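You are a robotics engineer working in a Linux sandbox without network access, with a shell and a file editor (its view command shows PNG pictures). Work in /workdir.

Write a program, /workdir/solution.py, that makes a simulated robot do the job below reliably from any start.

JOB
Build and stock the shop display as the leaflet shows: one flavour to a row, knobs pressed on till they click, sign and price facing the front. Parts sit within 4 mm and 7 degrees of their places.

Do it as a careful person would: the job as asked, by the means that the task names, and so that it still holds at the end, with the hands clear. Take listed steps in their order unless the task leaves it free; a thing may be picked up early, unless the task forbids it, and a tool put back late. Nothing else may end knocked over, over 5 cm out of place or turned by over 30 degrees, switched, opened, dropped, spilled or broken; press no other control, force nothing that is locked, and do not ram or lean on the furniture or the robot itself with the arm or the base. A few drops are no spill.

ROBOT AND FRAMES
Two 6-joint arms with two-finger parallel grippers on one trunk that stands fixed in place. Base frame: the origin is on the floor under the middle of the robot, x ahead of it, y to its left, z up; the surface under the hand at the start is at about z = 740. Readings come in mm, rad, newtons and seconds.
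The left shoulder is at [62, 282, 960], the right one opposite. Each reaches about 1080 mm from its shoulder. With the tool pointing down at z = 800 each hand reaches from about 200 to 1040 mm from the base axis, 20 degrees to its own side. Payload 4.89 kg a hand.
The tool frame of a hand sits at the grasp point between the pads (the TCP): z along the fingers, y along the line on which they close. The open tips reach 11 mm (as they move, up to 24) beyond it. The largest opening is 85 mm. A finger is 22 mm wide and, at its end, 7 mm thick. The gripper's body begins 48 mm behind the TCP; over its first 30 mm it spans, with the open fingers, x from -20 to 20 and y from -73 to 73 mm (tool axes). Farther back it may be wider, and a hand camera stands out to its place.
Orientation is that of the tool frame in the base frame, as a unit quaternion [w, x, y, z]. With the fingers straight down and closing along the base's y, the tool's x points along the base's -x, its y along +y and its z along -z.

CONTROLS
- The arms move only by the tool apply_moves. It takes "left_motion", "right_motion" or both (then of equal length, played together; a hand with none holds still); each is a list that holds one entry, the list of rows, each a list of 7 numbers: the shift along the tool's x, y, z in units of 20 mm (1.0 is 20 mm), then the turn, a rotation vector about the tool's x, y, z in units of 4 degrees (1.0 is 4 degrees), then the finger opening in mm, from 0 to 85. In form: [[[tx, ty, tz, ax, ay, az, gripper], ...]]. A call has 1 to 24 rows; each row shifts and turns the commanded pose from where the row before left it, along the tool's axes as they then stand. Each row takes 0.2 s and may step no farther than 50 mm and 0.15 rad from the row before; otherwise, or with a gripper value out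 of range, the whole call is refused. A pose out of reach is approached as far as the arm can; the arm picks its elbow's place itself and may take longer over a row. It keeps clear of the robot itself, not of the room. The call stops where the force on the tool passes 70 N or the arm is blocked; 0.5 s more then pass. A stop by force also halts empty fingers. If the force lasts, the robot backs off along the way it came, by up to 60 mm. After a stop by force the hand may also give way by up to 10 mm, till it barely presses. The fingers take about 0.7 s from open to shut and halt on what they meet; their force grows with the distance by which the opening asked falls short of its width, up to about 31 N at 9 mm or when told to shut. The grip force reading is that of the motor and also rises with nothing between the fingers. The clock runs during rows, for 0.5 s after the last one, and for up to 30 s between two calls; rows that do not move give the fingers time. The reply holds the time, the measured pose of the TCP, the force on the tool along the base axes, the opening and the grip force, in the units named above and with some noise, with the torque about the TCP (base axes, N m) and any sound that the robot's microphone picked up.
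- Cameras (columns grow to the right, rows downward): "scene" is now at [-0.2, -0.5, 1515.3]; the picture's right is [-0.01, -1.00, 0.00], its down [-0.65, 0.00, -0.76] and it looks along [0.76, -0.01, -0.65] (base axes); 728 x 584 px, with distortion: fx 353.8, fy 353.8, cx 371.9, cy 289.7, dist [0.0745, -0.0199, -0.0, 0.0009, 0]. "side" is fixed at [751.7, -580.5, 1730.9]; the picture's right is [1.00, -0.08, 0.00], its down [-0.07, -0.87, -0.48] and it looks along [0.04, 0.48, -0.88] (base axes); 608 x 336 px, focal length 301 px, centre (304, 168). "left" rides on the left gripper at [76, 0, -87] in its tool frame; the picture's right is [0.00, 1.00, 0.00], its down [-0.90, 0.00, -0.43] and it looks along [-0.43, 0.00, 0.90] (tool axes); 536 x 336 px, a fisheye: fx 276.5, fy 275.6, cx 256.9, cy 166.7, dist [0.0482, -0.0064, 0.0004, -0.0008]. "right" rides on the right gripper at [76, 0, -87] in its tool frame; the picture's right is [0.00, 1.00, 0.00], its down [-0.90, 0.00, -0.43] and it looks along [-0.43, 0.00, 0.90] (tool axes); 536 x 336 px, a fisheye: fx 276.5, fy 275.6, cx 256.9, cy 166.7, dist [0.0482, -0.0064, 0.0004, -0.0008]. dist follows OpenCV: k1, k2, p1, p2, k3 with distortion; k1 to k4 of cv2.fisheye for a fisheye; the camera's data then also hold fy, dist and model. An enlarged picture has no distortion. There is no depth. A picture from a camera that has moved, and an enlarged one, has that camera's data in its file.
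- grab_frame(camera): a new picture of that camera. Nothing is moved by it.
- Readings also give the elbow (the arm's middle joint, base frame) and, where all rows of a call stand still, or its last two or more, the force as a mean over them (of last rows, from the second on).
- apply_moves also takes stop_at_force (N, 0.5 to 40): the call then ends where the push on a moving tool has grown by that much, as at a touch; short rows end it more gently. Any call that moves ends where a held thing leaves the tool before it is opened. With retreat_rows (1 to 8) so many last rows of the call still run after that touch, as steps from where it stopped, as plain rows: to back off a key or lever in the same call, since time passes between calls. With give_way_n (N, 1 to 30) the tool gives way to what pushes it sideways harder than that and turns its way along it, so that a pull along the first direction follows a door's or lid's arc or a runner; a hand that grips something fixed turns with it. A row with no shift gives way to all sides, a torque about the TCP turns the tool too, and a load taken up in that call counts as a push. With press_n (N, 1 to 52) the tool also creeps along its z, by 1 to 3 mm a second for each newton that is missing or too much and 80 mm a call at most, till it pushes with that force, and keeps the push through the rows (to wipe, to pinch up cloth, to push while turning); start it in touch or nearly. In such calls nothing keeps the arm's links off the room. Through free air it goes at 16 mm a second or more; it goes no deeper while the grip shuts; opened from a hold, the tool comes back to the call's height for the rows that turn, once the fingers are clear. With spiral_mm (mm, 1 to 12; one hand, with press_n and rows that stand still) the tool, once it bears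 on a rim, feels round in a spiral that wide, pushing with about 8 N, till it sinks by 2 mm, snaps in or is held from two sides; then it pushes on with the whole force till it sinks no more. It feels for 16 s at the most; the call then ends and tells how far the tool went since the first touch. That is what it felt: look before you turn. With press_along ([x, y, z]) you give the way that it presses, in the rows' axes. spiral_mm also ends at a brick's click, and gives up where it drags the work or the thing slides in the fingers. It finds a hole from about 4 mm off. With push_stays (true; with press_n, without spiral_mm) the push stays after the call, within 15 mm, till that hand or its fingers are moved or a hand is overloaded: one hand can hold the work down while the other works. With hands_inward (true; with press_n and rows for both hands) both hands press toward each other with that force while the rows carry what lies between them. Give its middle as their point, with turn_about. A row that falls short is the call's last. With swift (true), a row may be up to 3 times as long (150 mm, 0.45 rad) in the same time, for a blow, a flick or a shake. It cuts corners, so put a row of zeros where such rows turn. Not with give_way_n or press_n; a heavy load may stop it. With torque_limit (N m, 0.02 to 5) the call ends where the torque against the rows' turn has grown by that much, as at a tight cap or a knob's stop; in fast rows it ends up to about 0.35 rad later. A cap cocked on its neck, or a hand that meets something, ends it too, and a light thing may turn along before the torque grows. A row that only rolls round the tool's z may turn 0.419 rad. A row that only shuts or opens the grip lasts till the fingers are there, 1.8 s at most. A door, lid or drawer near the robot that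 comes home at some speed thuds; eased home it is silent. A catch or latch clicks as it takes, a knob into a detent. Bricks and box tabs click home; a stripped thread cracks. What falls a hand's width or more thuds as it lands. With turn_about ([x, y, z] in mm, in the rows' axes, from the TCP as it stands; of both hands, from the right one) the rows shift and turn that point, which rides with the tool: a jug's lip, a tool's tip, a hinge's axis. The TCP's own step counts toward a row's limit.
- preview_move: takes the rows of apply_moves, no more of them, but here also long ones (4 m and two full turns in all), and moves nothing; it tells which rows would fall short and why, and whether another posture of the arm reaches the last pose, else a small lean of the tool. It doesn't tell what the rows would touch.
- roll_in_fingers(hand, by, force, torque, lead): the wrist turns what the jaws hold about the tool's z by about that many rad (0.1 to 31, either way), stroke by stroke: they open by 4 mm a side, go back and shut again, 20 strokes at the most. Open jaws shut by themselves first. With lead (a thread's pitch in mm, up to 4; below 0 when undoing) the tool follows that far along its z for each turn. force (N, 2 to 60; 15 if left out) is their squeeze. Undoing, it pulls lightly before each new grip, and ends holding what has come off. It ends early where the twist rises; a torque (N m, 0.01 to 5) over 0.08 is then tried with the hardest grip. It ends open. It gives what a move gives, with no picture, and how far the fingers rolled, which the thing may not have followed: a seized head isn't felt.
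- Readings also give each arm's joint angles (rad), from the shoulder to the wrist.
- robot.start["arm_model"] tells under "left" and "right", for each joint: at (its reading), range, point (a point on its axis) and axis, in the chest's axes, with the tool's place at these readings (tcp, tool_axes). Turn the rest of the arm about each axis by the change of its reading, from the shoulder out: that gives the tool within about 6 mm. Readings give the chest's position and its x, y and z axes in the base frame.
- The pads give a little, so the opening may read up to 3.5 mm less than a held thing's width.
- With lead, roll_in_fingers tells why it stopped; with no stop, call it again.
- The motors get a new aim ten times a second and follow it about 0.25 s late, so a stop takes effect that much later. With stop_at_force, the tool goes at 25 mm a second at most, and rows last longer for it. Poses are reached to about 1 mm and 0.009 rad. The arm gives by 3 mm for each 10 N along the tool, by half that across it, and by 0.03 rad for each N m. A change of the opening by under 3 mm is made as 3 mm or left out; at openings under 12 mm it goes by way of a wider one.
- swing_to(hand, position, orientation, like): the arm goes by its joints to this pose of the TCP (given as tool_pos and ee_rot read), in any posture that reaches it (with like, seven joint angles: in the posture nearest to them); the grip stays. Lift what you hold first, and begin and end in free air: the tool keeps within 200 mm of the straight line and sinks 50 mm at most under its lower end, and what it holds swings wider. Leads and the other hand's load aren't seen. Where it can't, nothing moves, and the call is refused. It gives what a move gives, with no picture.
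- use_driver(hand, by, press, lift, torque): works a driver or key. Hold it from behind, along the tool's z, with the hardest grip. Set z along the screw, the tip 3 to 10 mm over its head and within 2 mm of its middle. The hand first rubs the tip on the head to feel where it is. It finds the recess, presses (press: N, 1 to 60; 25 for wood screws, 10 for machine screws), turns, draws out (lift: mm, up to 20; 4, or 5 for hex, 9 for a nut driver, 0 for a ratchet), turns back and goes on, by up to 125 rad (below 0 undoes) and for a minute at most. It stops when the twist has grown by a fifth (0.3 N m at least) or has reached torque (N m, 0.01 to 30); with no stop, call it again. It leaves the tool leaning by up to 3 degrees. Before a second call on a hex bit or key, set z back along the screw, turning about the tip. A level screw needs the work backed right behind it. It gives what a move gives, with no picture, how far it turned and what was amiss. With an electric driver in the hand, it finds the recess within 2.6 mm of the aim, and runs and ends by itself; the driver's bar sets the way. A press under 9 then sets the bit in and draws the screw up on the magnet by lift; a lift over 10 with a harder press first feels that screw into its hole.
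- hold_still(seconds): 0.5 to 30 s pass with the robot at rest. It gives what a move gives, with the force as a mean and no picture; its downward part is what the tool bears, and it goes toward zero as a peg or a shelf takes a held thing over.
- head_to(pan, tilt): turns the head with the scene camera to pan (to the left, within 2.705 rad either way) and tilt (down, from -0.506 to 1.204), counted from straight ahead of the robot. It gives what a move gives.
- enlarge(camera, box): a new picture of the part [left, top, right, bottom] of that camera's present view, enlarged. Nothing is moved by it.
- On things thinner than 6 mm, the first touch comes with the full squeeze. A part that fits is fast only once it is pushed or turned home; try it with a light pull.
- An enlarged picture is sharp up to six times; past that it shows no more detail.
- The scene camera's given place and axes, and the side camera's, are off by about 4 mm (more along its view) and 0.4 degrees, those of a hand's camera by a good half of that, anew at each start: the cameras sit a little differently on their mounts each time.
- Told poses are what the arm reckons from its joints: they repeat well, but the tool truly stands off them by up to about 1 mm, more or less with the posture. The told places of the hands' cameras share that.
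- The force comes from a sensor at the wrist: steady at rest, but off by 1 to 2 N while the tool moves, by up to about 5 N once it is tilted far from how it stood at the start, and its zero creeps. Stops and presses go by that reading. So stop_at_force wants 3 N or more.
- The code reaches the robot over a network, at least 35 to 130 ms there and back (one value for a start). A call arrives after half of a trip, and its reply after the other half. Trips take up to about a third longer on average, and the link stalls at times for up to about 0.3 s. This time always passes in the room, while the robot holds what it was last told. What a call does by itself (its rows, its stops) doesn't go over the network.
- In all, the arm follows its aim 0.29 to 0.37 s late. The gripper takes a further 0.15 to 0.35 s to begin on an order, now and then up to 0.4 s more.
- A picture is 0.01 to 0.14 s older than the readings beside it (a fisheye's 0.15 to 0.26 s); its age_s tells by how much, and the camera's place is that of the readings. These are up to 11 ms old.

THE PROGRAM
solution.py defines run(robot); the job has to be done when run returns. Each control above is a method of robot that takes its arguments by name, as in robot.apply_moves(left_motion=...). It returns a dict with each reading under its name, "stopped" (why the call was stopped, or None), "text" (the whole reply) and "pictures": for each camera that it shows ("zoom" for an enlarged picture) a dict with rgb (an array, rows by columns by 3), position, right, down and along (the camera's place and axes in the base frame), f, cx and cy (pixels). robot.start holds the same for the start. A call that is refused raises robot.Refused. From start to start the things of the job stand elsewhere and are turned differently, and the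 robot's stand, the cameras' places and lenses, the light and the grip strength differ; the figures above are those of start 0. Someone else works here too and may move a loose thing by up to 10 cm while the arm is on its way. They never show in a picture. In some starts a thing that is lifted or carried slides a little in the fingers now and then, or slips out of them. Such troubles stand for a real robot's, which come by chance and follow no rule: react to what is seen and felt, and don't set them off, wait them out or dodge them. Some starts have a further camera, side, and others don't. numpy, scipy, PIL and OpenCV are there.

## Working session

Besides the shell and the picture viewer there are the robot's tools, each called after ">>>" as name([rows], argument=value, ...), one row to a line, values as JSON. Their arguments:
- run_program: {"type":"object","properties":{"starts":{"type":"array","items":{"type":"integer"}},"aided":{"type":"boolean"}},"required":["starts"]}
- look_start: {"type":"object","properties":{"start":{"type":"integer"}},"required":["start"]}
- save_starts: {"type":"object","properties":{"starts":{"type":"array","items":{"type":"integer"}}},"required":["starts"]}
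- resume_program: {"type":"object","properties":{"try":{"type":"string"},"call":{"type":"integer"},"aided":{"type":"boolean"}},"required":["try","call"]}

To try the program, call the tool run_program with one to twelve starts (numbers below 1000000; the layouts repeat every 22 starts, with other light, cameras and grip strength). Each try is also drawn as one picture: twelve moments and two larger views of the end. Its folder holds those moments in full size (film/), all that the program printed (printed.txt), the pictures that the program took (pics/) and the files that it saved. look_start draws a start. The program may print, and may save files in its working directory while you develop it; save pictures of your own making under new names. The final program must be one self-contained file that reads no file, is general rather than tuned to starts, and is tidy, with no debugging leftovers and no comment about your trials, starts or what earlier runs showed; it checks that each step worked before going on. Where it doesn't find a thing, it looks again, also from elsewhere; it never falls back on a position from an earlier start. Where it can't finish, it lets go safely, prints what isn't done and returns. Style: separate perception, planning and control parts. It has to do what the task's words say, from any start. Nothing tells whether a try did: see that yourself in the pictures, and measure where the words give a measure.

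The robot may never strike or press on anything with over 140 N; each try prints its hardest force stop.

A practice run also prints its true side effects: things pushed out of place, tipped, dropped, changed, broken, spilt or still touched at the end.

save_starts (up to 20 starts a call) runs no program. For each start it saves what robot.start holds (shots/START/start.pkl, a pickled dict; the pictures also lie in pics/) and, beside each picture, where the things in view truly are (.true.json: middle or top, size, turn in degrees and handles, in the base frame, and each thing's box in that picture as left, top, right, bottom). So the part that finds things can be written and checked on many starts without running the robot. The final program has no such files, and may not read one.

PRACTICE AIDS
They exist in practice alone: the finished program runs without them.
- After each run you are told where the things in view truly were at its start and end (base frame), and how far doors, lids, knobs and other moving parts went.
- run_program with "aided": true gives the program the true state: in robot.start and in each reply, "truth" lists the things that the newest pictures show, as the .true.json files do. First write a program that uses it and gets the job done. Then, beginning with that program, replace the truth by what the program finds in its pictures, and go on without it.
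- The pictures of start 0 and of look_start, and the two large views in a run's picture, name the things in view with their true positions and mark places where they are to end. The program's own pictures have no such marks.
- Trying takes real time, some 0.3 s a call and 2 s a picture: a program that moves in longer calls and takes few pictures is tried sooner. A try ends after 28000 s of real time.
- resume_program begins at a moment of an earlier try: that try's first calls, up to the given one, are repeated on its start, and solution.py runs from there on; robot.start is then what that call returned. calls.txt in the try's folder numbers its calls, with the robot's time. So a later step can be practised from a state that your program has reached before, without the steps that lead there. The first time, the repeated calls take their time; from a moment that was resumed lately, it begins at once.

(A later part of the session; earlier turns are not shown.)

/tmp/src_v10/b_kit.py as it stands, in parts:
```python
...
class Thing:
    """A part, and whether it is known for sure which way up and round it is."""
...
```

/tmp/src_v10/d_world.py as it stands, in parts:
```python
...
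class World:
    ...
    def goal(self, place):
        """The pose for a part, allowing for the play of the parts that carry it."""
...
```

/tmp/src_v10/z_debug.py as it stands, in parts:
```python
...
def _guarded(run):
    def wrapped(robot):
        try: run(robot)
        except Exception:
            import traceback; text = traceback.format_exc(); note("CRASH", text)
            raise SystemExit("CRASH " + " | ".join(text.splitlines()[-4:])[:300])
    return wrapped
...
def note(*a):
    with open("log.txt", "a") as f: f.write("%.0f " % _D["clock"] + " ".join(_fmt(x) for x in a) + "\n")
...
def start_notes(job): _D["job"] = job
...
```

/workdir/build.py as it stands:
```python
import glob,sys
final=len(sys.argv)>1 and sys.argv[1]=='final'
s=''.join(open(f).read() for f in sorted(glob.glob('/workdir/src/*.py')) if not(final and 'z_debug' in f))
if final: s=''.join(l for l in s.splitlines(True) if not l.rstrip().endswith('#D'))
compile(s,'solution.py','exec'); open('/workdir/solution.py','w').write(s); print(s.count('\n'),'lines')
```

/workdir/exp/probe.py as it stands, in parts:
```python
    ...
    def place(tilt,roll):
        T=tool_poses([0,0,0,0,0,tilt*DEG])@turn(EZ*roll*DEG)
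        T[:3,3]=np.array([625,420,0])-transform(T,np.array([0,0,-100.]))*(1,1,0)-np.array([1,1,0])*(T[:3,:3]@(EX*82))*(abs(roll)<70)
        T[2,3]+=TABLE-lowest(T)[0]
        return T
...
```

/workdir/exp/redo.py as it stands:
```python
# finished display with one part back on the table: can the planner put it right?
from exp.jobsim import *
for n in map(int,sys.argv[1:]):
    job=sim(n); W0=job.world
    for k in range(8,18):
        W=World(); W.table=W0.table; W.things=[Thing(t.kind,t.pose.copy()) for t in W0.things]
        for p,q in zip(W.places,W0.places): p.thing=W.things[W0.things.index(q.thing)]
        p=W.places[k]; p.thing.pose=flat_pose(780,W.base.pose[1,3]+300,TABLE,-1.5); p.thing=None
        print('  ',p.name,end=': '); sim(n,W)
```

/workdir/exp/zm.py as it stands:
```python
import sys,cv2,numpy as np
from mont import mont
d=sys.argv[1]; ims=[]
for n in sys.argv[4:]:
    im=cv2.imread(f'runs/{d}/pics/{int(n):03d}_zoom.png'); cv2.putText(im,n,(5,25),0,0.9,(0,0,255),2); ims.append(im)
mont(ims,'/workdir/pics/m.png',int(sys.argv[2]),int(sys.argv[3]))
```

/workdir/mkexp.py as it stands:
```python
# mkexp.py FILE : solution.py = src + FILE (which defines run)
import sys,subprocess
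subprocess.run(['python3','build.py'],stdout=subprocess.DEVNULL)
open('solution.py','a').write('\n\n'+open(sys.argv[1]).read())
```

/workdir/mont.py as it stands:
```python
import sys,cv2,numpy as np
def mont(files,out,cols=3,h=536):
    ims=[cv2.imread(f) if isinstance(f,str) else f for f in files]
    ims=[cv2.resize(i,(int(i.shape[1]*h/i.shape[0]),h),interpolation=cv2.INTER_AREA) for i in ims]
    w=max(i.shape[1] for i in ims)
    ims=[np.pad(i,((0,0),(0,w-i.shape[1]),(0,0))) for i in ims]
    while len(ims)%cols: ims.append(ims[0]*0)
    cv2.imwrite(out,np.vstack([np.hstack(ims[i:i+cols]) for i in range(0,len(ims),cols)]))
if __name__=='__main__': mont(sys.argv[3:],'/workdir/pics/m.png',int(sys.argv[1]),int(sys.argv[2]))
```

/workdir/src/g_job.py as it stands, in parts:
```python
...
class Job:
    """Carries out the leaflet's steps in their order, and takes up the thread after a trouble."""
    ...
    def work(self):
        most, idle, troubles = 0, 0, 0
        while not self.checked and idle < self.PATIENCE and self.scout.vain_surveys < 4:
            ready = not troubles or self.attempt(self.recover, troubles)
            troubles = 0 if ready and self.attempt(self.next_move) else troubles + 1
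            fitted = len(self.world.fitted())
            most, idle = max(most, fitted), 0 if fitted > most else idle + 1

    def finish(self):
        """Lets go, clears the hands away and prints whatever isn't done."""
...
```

```bash
cd /workdir && cat > exp/skip.py <<'EOF'
def run(robot):
    job = Job(robot)
    start_notes(job)
    fill, done = job.fill, []
    def fake(place):
        if place.name == "middle yellow tub" and not done:
            done.append(1); place.thing = Thing(place.kind, job.world.goal(place)); job.world.things.append(place.thing); note("INJECTED skip")
        else: fill(place)
    job.fill = fake
    job.work(); job.finish()
run = _guarded(run)
EOF
python3 mkexp.py exp/skip.py
```

```text
(no output)
```

>>> run_program(starts=[3,4,12])

```text
start 3: the program ran to its end; ended at 1328 s after 645 calls; force stops 0; side effects: none; picture: runs/037_start3/film.png
truly, at the start (base frame, mm): display base middle [865.0, -125.0, 756.0], turned 1.0 degrees; short post middle [913.0, -344.0, 764.0], turned -27.0 degrees; short post middle [815.0, -667.0, 764.0], turned -49.0 degrees; display shelf middle [670.0, -530.0, 746.0], turned -97.0 degrees; tall post middle [852.0, -392.0, 781.0], turned 100.0 degrees; tall post middle [914.0, -535.0, 781.0], turned 58.0 degrees; display shelf middle [775.0, -455.0, 746.0], turned -91.0 degrees; header sign middle [985.0, -492.0, 797.0], turned -95.0 degrees; price block middle [663.0, -81.0, 756.0], turned -160.0 degrees; spiral cracker tub middle [735.0, 155.0, 766.0], turned 15.0 degrees; spiral cracker tub middle [920.0, 171.0, 766.0], turned -92.0 degrees; spiral cracker tub middle [746.0, 266.0, 766.0], turned 102.0 degrees; macaroni tub middle [975.0, 353.0, 766.0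], turned -16.0 degrees; macaroni tub middle [1020.0, 230.0, 766.0], turned 24.0 degrees; macaroni tub middle [755.0, 52.0, 766.0], turned -39.0 degrees; cheese stick tub middle [930.0, 59.0, 766.0], turned -59.0 degrees
truly, at the end (base frame, mm): display base middle [742.0, -125.0, 756.0], turned -80.0 degrees; short post middle [737.0, -6.0, 784.0], turned -7.0 degrees; short post middle [777.0, -238.0, 784.0], turned -18.0 degrees; display shelf middle [823.0, -112.0, 826.0], turned 100.0 degrees; tall post middle [802.0, 5.0, 801.0], turned 129.0 degrees; tall post middle [843.0, -228.0, 801.0], turned 67.0 degrees; display shelf middle [757.0, -122.0, 792.0], turned 100.0 degrees; header sign middle [823.0, -111.0, 889.0], turned -80.0 degrees; price block middle [647.0, -142.0, 768.0], turned -80.0 degrees; spiral cracker tub middle [703.0, -200.0, 778.0], turned -5.0 degrees; spiral cracker tub middle [691.0, -133.0, 778.0], turned -102.0 degrees; spiral cracker tub middle [681.0, -67.0, 778.0], turned 82.0 degrees; macaroni tub middle [745.0, -55.0, 816.0], turned 24.0 degrees; macaroni tub middle [756.0, -122.0, 816.0], turned -7.0 degrees; macaroni tub middle [766.0, -189.0, 816.0], turned -69.0 degrees; cheese stick tub middle [834.0, -179.0, 850.0], turned -88.0 degrees
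The display is built and stocked.

start 4: the program ran to its end; ended at 1277 s after 659 calls; force stops 0; side effects: none; picture: runs/037_start4/film.png
truly, at the start (base frame, mm): display base middle [851.0, -55.0, 756.0], turned -90.0 degrees; short post middle [642.0, -58.0, 764.0], turned 66.0 degrees; short post middle [1048.0, -385.0, 764.0], turned -154.0 degrees; display shelf middle [665.0, -363.0, 746.0], turned -94.0 degrees; tall post middle [919.0, -260.0, 781.0], turned -59.0 degrees; tall post middle [870.0, -382.0, 781.0], turned 120.0 degrees; display shelf middle [787.0, -350.0, 746.0], turned -90.0 degrees; header sign middle [967.0, -376.0, 797.0], turned -89.0 degrees; price block middle [621.0, 114.0, 756.0], turned -116.0 degrees; spiral cracker tub middle [876.0, 310.0, 766.0], turned 169.0 degrees; spiral cracker tub middle [720.0, 307.0, 766.0], turned -5.0 degrees; spiral cracker tub middle [802.0, 168.0, 766.0], turned -114.0 degrees; macaroni tub middle [693.0, 91.0, 766.0], turned 176.0 degrees; macaroni tub middle [973.0, 345.0, 766.0], turned -43.0 degrees; macaroni tub middle [718.0, 202.0, 766.0], turned -117.0 degrees; cheese stick tub middle [919.0, 227.0, 766.0], turned 134.0 degrees
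truly, at the end (base frame, mm): display base middle [781.0, -56.0, 756.0], turned -90.0 degrees; short post middle [797.0, 62.0, 784.0], turned 47.0 degrees; short post middle [796.0, -174.0, 784.0], turned -146.0 degrees; display shelf middle [863.0, -56.0, 826.0], turned 89.0 degrees; tall post middle [863.0, 61.0, 801.0], turned -40.0 degrees; tall post middle [861.0, -175.0, 801.0], turned 140.0 degrees; display shelf middle [797.0, -55.0, 792.0], turned 90.0 degrees; header sign middle [862.0, -56.0, 889.0], turned -91.0 degrees; price block middle [685.0, -54.0, 768.0], turned -90.0 degrees; spiral cracker tub middle [730.0, 13.0, 778.0], turned 138.0 degrees; spiral cracker tub middle [730.0, -55.0, 778.0], turned 24.0 degrees; spiral cracker tub middle [730.0, -123.0, 778.0], turned -114.0 degrees; macaroni tub middle [797.0, 13.0, 816.0], turned 166.0 degrees; macaroni tub middle [796.0, -56.0, 816.0], turned -14.0 degrees; macaroni tub middle [796.0, -123.0, 816.0], turned -127.0 degrees; cheese stick tub middle [861.0, -124.0, 850.0], turned 104.0 degrees
The display is built and stocked.

start 12: the program ran to its end; ended at 1379 s after 708 calls; force stops 0; side effects: none; picture: runs/037_start12/film.png
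truly, at the start (base frame, mm): display base middle [839.0, -1.0, 756.0], turned -88.0 degrees; short post middle [1083.0, -229.0, 764.0], turned -124.0 degrees; short post middle [884.0, -444.0, 764.0], turned -84.0 degrees; display shelf middle [646.0, -346.0, 746.0], turned -89.0 degrees; tall post middle [894.0, -375.0, 781.0], turned -132.0 degrees; tall post middle [933.0, -560.0, 781.0], turned -36.0 degrees; display shelf middle [805.0, -407.0, 746.0], turned -93.0 degrees; header sign middle [946.0, -359.0, 797.0], turned -91.0 degrees; price block middle [662.0, -49.0, 756.0], turned 132.0 degrees; spiral cracker tub middle [733.0, 308.0, 766.0], turned -151.0 degrees; spiral cracker tub middle [879.0, 282.0, 766.0], turned 97.0 degrees; spiral cracker tub middle [646.0, 304.0, 766.0], turned 158.0 degrees; macaroni tub middle [985.0, 314.0, 766.0], turned -41.0 degrees; macaroni tub middle [949.0, 190.0, 766.0], turned -89.0 degrees; macaroni tub middle [711.0, 451.0, 766.0], turned -61.0 degrees; cheese stick tub middle [803.0, 198.0, 766.0], turned -93.0 degrees
truly, at the end (base frame, mm): display base middle [741.0, -33.0, 756.0], turned -88.0 degrees; short post middle [760.0, -150.0, 784.0], turned 133.0 degrees; short post middle [753.0, 85.0, 784.0], turned -48.0 degrees; display shelf middle [756.0, -33.0, 792.0], turned 92.0 degrees; tall post middle [818.0, 88.0, 801.0], turned -104.0 degrees; tall post middle [826.0, -148.0, 801.0], turned -43.0 degrees; display shelf middle [823.0, -30.0, 826.0], turned 92.0 degrees; header sign middle [822.0, -30.0, 889.0], turned -88.0 degrees; price block middle [644.0, -36.0, 768.0], turned -88.0 degrees; spiral cracker tub middle [689.0, -35.0, 778.0], turned -118.0 degrees; spiral cracker tub middle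 [688.0, 33.0, 778.0], turned 70.0 degrees; spiral cracker tub middle [692.0, -103.0, 778.0], turned 150.0 degrees; macaroni tub middle [755.0, -33.0, 816.0], turned -9.0 degrees; macaroni tub middle [758.0, -101.0, 816.0], turned -89.0 degrees; macaroni tub middle [754.0, 35.0, 816.0], turned -38.0 degrees; cheese stick tub middle [825.0, -98.0, 850.0], turned -110.0 degrees
The display is built and stocked.
```

```bash
cd /workdir; for s in 3 4 12; do echo "== $s"; grep -E "TROUBLE|INJECT|plan tidy|plan .*(sign|yellow)|seated (header|middle yellow)" runs/037_start$s/log.txt | cut -c1-120; done; python3 mont.py 3 440 runs/037_start3/film/11_*.png runs/037_start4/film/11_*.png runs/037_start12/film/11_*.png
```

```text
== 3
638 plan right yellow tub True yellow tub left 2.06 [-39.8 0.1 24.2]
681 INJECTED skip
681 plan left yellow tub True yellow tub right 1.19 [60.2 -0.1 0.0]
1001 TROUBLE the price block slipped in the fingers 
1055 TROUBLE the middle yellow tub is gone from its place 
1085 plan middle yellow tub True yellow tub right 1.21 [60.1 -0.2 -0.1]
1123 seated middle yellow tub 0.83 0.12 [0.8 0.2 -0.1]
1144 TROUBLE the price block slipped in the fingers 
1198 seated middle yellow tub 0.81 0.16 [0.8 0.0 -0.0]
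1240 plan header sign True header sign right 4.61 [-80.0 0.2 0.1]
1288 seated header sign 1.14 0.23 [0.2 0.9 -0.1]
1306 seated header sign 1.35 0.31 [0.2 0.9 -0.5]
1321 seated middle yellow tub 0.79 0.25 [0.8 0.0 0.1]
== 4
308 plan right short post False header sign right 3.45 [-0.6 0.0 0.0]
586 plan right yellow tub True yellow tub left 1.86 [-30.7 -0.0 24.0]
629 INJECTED skip
629 plan left yellow tub True yellow tub left 1.36 [-50.7 0.0 8.0]
925 plan header sign True header sign right 2.02 [-90.7 -0.1 -16.0]
969 seated header sign 0.84 0.14 [0.4 0.4 -0.5]
988 seated header sign 0.95 0.14 [0.5 0.3 -0.6]
1027 TROUBLE the middle yellow tub is gone from its place 
1044 seated header sign 0.94 0.16 [0.4 0.2 -0.7]
1098 plan tidy False header sign right 1.97 [0.0 0.0 1.0] [0.0 0.0 1.0] [851.6 -330.4 740.0]
1137 plan middle yellow tub True yellow tub left 1.62 [-50.9 -0.1 16.1]
1176 seated middle yellow tub 0.40 0.13 [-0.1 0.4 -0.1]
1176 plan header sign True header sign right 1.97 [-90.8 -0.1 -16.0]
1226 seated header sign 0.61 0.29 [0.0 0.4 -0.4]
1245 seated header sign 0.67 0.40 [0.1 0.3 -0.6]
1270 seated middle yellow tub 0.61 0.09 [-0.4 0.5 -0.1]
== 12
93 TROUBLE the knob slipped in the fingers 
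322 TROUBLE the short post slipped in the fingers 
379 plan tidy False header sign right 2.60 [0.0 0.0 1.0] [0.0 0.0 1.0] [907.5 -106.1 740.0]
416 plan tidy False short post right 3.35 [-0.6 -0.8 -0.0] [0.0 0.0 1.0] [921.5 -358.1 740.0]
741 plan right yellow tub True yellow tub left 1.43 [-28.0 -0.1 16.0]
785 INJECTED skip
785 plan left yellow tub True yellow tub left 1.15 [-47.9 -0.0 -0.1]
1096 plan header sign True header sign right 2.40 [92.3 0.1 16.0]
1138 seated header sign 0.76 0.14 [0.1 0.8 -0.3]
1158 seated header sign 0.81 0.16 [0.1 0.6 -0.4]
1185 TROUBLE the middle yellow tub is gone from its place 
1202 seated header sign 0.84 0.22 [0.0 0.5 -0.5]
1215 plan tidy False header sign right 1.69 [0.0 0.0 1.0] [0.0 0.0 1.0] [851.5 -316.1 740.0]
1253 plan middle yellow tub True yellow tub left 1.23 [-47.8 -0.1 8.1]
1298 seated middle yellow tub 1.17 0.12 [-0.5 1.1 0.0]
1298 plan header sign True header sign right 1.69 [-87.9 -0.1 -7.9]
1351 seated header sign 1.00 0.24 [-0.3 0.7 -0.5]
1371 seated header sign 1.02 0.42 [-0.4 0.5 -0.6]
1371 seated middle yellow tub 1.43 0.21 [-0.6 1.4 0.2]
```

View /workdir/pics/m.png

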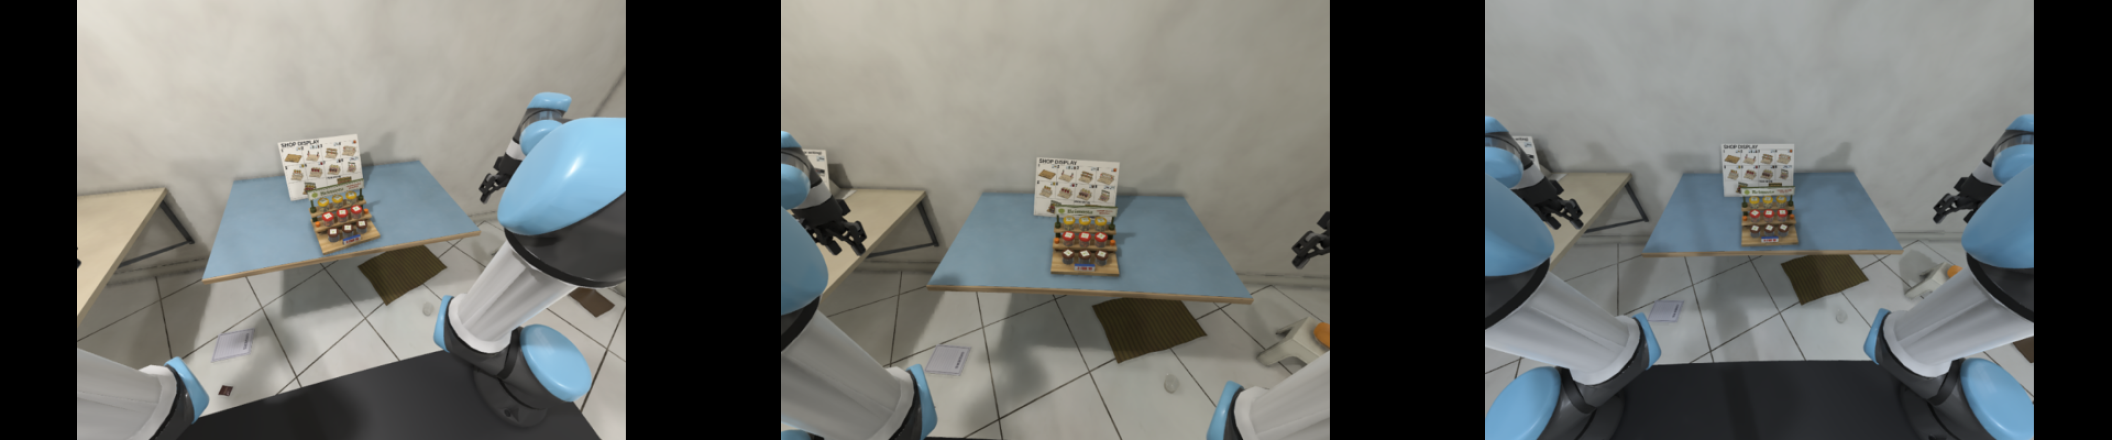

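```bash
cd /workdir && cp -r src /tmp/src_v11; cat exp/faulty2.py; cat exp/slips.py | head -30; python3 -m exp.slips 2>/dev/null | tail -45 | cut -c1-150
```

```text
def run(robot):
    job = Job(Faulty(robot, dict(tub=0.08, post=0.15, knob=0.2, shelf=0.55, block=0.3, sign=0.6)))
    start_notes(job)
    job.work()
    job.finish()
run = _guarded(run)
import glob,re
for d in sorted(glob.glob('runs/0[12][0-9]_start*')):
    try: L=open(d+'/log.txt').read().splitlines(); M=open(d+'/moves.txt').read().splitlines()
    except: continue
    if any('INJECTED' in l for l in L): continue
    for i,l in enumerate(L):
        if 'TROUBLE' in l and 'slipped' in l:
            t=float(l.split()[0]); g=[x for x in L[:i] if ' gripped ' in x][-1]; tg=float(g.split()[0])
            m=[x for x in M if abs(float(x.split()[1])-t)<0.6][-1]; m0=[x for x in M if abs(float(x.split()[1])-tg)<0.6][-1]
            P=lambda m:re.search(r'\[(.*?)\]',m).group(1)
            idn=[x for x in L[i:] if 'identified' in x and 'None' not in x][:1]
            print(d[5:],l.split('the ')[1][:12],'dt %.0f'%(t-tg),'from',P(m0),'at',P(m),'gap',m.split('gap ')[1][:4],'|',idn[0][idn[0].find('ied')+4:][:60] if idn else '')
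015_start1 red tub slip dt 8 from 839.7 -498.9 792.1 at 840.0 -499.1 814.2 gap 40.0 | 
018_start1 yellow tub s dt 6 from 773.4 351.9 794.0 at 798.1 132.5 941.4 gap 0.0  | 
018_start102 knob slipped dt 4 from 677.0 -66.7 768.2 at 814.7 -267.3 833.9 gap 0.0  | 
018_start102 shelf slippe dt 1 from 766.3 -391.5 761.3 at 766.2 -391.3 807.2 gap 31.6 | 
022_start209 red tub slip dt 1 from 907.8 145.7 793.3 at 907.9 145.4 858.2 gap 32.7 | red tub up 1.00 [910.1 146.7 766.0]
023_start213 knob slipped dt 9 from 704.2 -157.7 769.5 at 867.4 -363.1 784.4 gap 0.0  | knob up 0.00 [878.6 -370.9 751.0]
023_start214 tall post sl dt 5 from 878.6 -461.4 788.4 at 865.2 -322.2 873.5 gap 0.0  | tall post up 1.00 [873.5 -411.8 781.5]
023_start214 short post s dt 6 from 891.7 -286.7 773.1 at 760.5 43.9 857.2 gap 0.0  | short post up 1.00 [680.7 -10.0 784.5]
023_start214 short post s dt 4 from 878.5 -371.6 772.9 at 805.5 -324.8 857.0 gap 0.0  | short post up 1.00 [879.3 -380.7 764.5]
024_start225 red tub slip dt 4 from 663.1 257.8 793.2 at 588.4 174.0 933.4 gap 30.4 | red tub up -1.00 [786.4 -149.3 786.0]
024_start228 price block  dt 5 from 743.0 371.4 783.9 at 706.7 202.5 886.6 gap 0.0  | price block up 1.00 [752.2 245.8 756.0]
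024_start228 header sign  dt 1 from 1026.7 -363.0 846.7 at 1026.7 -362.9 882.2 gap 0.0  | header sign up 1.00 [1028.2 -359.2 797.0]
024_start229 shelf slippe dt 1 from 772.5 -415.0 760.9 at 772.5 -414.9 808.5 gap 43.6 | shelf up 1.00 [774.0 -414.6 746.0]
025_start225 knob slipped dt 8 from 714.1 -216.4 768.4 at 854.7 -315.8 784.6 gap 0.0  | knob up -0.93 [848.4 -280.2 753.2]
025_start225 short post s dt 5 from 627.9 -330.6 771.6 at 766.3 10.5 856.4 gap 0.0  | short post up 0.00 [795.3 5.1 772.0]
025_start236 shelf slippe dt 2 from 682.9 -344.7 760.8 at 683.5 -344.6 804.3 gap 7.2  | shelf up 1.00 [685.1 -343.5 746.0]
025_start236 header sign  dt 8 from 815.0 -593.9 846.4 at 758.8 -337.4 1000.9 gap 0.0  | header sign up 1.00 [745.6 -377.0 797.0]
025_start239 short post s dt 6 from 889.6 -588.0 772.3 at 782.9 -273.9 857.7 gap 0.0  | short post up 0.00 [739.5 -335.1 752.0]
025_start239 short post s dt 2 from 783.4 -289.3 771.3 at 782.8 -289.3 833.9 gap 0.0  | short post up 1.00 [779.4 -289.7 764.5]
025_start239 brown tub sl dt 2 from 882.6 -473.5 793.5 at 881.6 -473.7 855.5 gap 28.0 | brown tub up 1.00 [879.6 -460.9 766.0]
025_start239 price block  dt 4 from 798.0 174.8 783.8 at 790.9 161.5 912.3 gap 0.0  | price block up -0.00 [818.9 193.3 747.0]
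025_start239 price block  dt 12 from 657.7 -100.5 783.3 at 839.6 -346.9 790.2 gap 62.8 | price block up 1.00 [867.2 -345.2 756.0]
025_start239 price block  dt 3 from 870.5 -344.6 785.5 at 870.5 -344.6 850.4 gap 0.0  | 
025_start244 tall post sl dt 1 from 882.7 -393.9 788.3 at 883.2 -395.1 852.9 gap 0.0  | tall post up 1.00 [882.2 -394.1 781.5]
025_start244 short post s dt 25 from 1075.8 -369.9 773.0 at 742.4 -244.9 810.4 gap 0.0  | short post up 0.00 [710.4 -223.6 772.0]
025_start244 price block  dt 5 from 785.8 -439.9 777.8 at 681.2 -202.5 905.9 gap 0.0  | 
027_start239 shelf slippe dt 2 from 791.4 -572.0 760.8 at 792.0 -571.8 808.7 gap 5.2  | shelf up 1.00 [790.3 -573.2 746.0]
027_start242 short post s dt 4 from 608.1 -262.6 771.0 at 759.9 -190.0 856.2 gap 0.0  | short post up -0.17 [663.6 -209.5 751.4]
027_start244 short post s dt 4 from 1074.8 -370.2 773.1 at 1068.5 -371.7 966.1 gap 0.0  | short post up -0.00 [1012.6 -398.6 752.0]
027_start250 price block  dt 1 from 716.9 60.8 777.1 at 716.6 60.9 830.9 gap 0.0  | price block up 1.00 [717.5 92.6 756.0]
027_start250 brown tub sl dt 4 from 1030.2 332.8 794.8 at 1004.5 306.6 921.2 gap 26.2 | brown tub up 1.00 [1029.2 332.2 766.0]
027_start250 header sign  dt 3 from 1026.6 -362.1 846.9 at 955.0 -376.2 951.9 gap 0.0  | header sign up 1.00 [1032.6 -348.7 797.0]
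027_start252 short post s dt 12 from 1075.4 -369.4 772.8 at 735.9 -167.8 1040.9 gap 0.0  | short post up -0.39 [709.1 -141.6 764.7]
028_start239 shelf slippe dt 6 from 792.3 -573.0 761.2 at 809.2 -382.7 913.8 gap 5.2  | shelf up 1.00 [815.5 -454.1 746.0]
028_start239 knob slipped dt 5 from 765.6 -378.0 767.7 at 761.4 -216.3 916.0 gap 0.0  | knob up 1.00 [613.6 -326.5 750.0]
028_start242 price block  dt 2 from 755.4 -559.6 785.1 at 755.3 -559.3 842.1 gap 0.0  | price block up 1.00 [725.0 -558.2 756.0]
028_start254 tall post sl dt 6 from 933.0 -559.2 788.3 at 832.7 -207.7 874.1 gap 0.0  | tall post up -0.00 [904.8 -311.3 752.1]
028_start256 header sign  dt 5 from 815.3 -593.9 846.7 at 736.1 -415.9 998.1 gap 0.0  | header sign up 1.00 [743.3 -437.6 797.0]
029_start254 short post s dt 7 from 880.1 -442.5 773.5 at 750.7 84.1 858.6 gap 0.0  | short post up 0.00 [786.3 67.9 772.0]
029_start262 tall post sl dt 5 from 1047.7 -361.7 790.1 at 832.0 -222.2 925.2 gap 0.0  | tall post up 0.10 [871.4 -329.0 755.6]
029_start262 shelf slippe dt 4 from 837.5 -484.4 761.9 at 837.4 -467.0 913.7 gap 13.7 | shelf up 1.00 [838.1 -482.9 746.0]
029_start262 yellow tub s dt 5 from 987.6 253.1 794.0 at 881.7 153.8 942.0 gap 5.3  | yellow tub up 1.00 [919.1 225.7 766.0]
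029_start262 price block  dt 5 from 746.5 -484.9 784.5 at 708.0 -266.8 886.3 gap 0.0  | price block up 1.00 [723.7 -383.8 756.0]
029_start263 red tub slip dt 5 from 733.9 504.4 793.3 at 756.1 160.5 907.9 gap 7.6  | red tub up 1.00 [750.6 243.9 766.0]
029_start269 yellow tub s dt 1 from 761.1 320.1 794.0 at 761.4 319.7 845.0 gap 13.7 | yellow tub up 1.00 [761.0 319.0 766.0]
```

```bash
cd /workdir && ls && wc -l src/*.py && python3 build.py && wc -l solution.py && cat build.py
```

```text
build.py
dev.py
ed.py
ev.py
exp
final_v1.py
idevents.pkl
keep_v1.py
lg.py
lib0.py
mkexp.py
mont.py
pics
runs
shots
solution.py
src
start0
sv.py
tr.py
worlds
   236 src/a_geometry.py
   226 src/b_kit.py
   118 src/c_robot.py
   549 src/d_perception.py
   465 src/d_world.py
   524 src/e_planning.py
   125 src/f_control.py
   554 src/g_job.py
    65 src/z_debug.py
  2862 total
2862 lines
2862 solution.py
import glob,sys
final=len(sys.argv)>1 and sys.argv[1]=='final'
s=''.join(open(f).read() for f in sorted(glob.glob('/workdir/src/*.py')) if not(final and 'z_debug' in f))
if final: s=''.join(l for l in s.splitlines(True) if not l.rstrip().endswith('#D'))
compile(s,'solution.py','exec'); open('/workdir/solution.py','w').write(s); print(s.count('\n'),'lines')
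```

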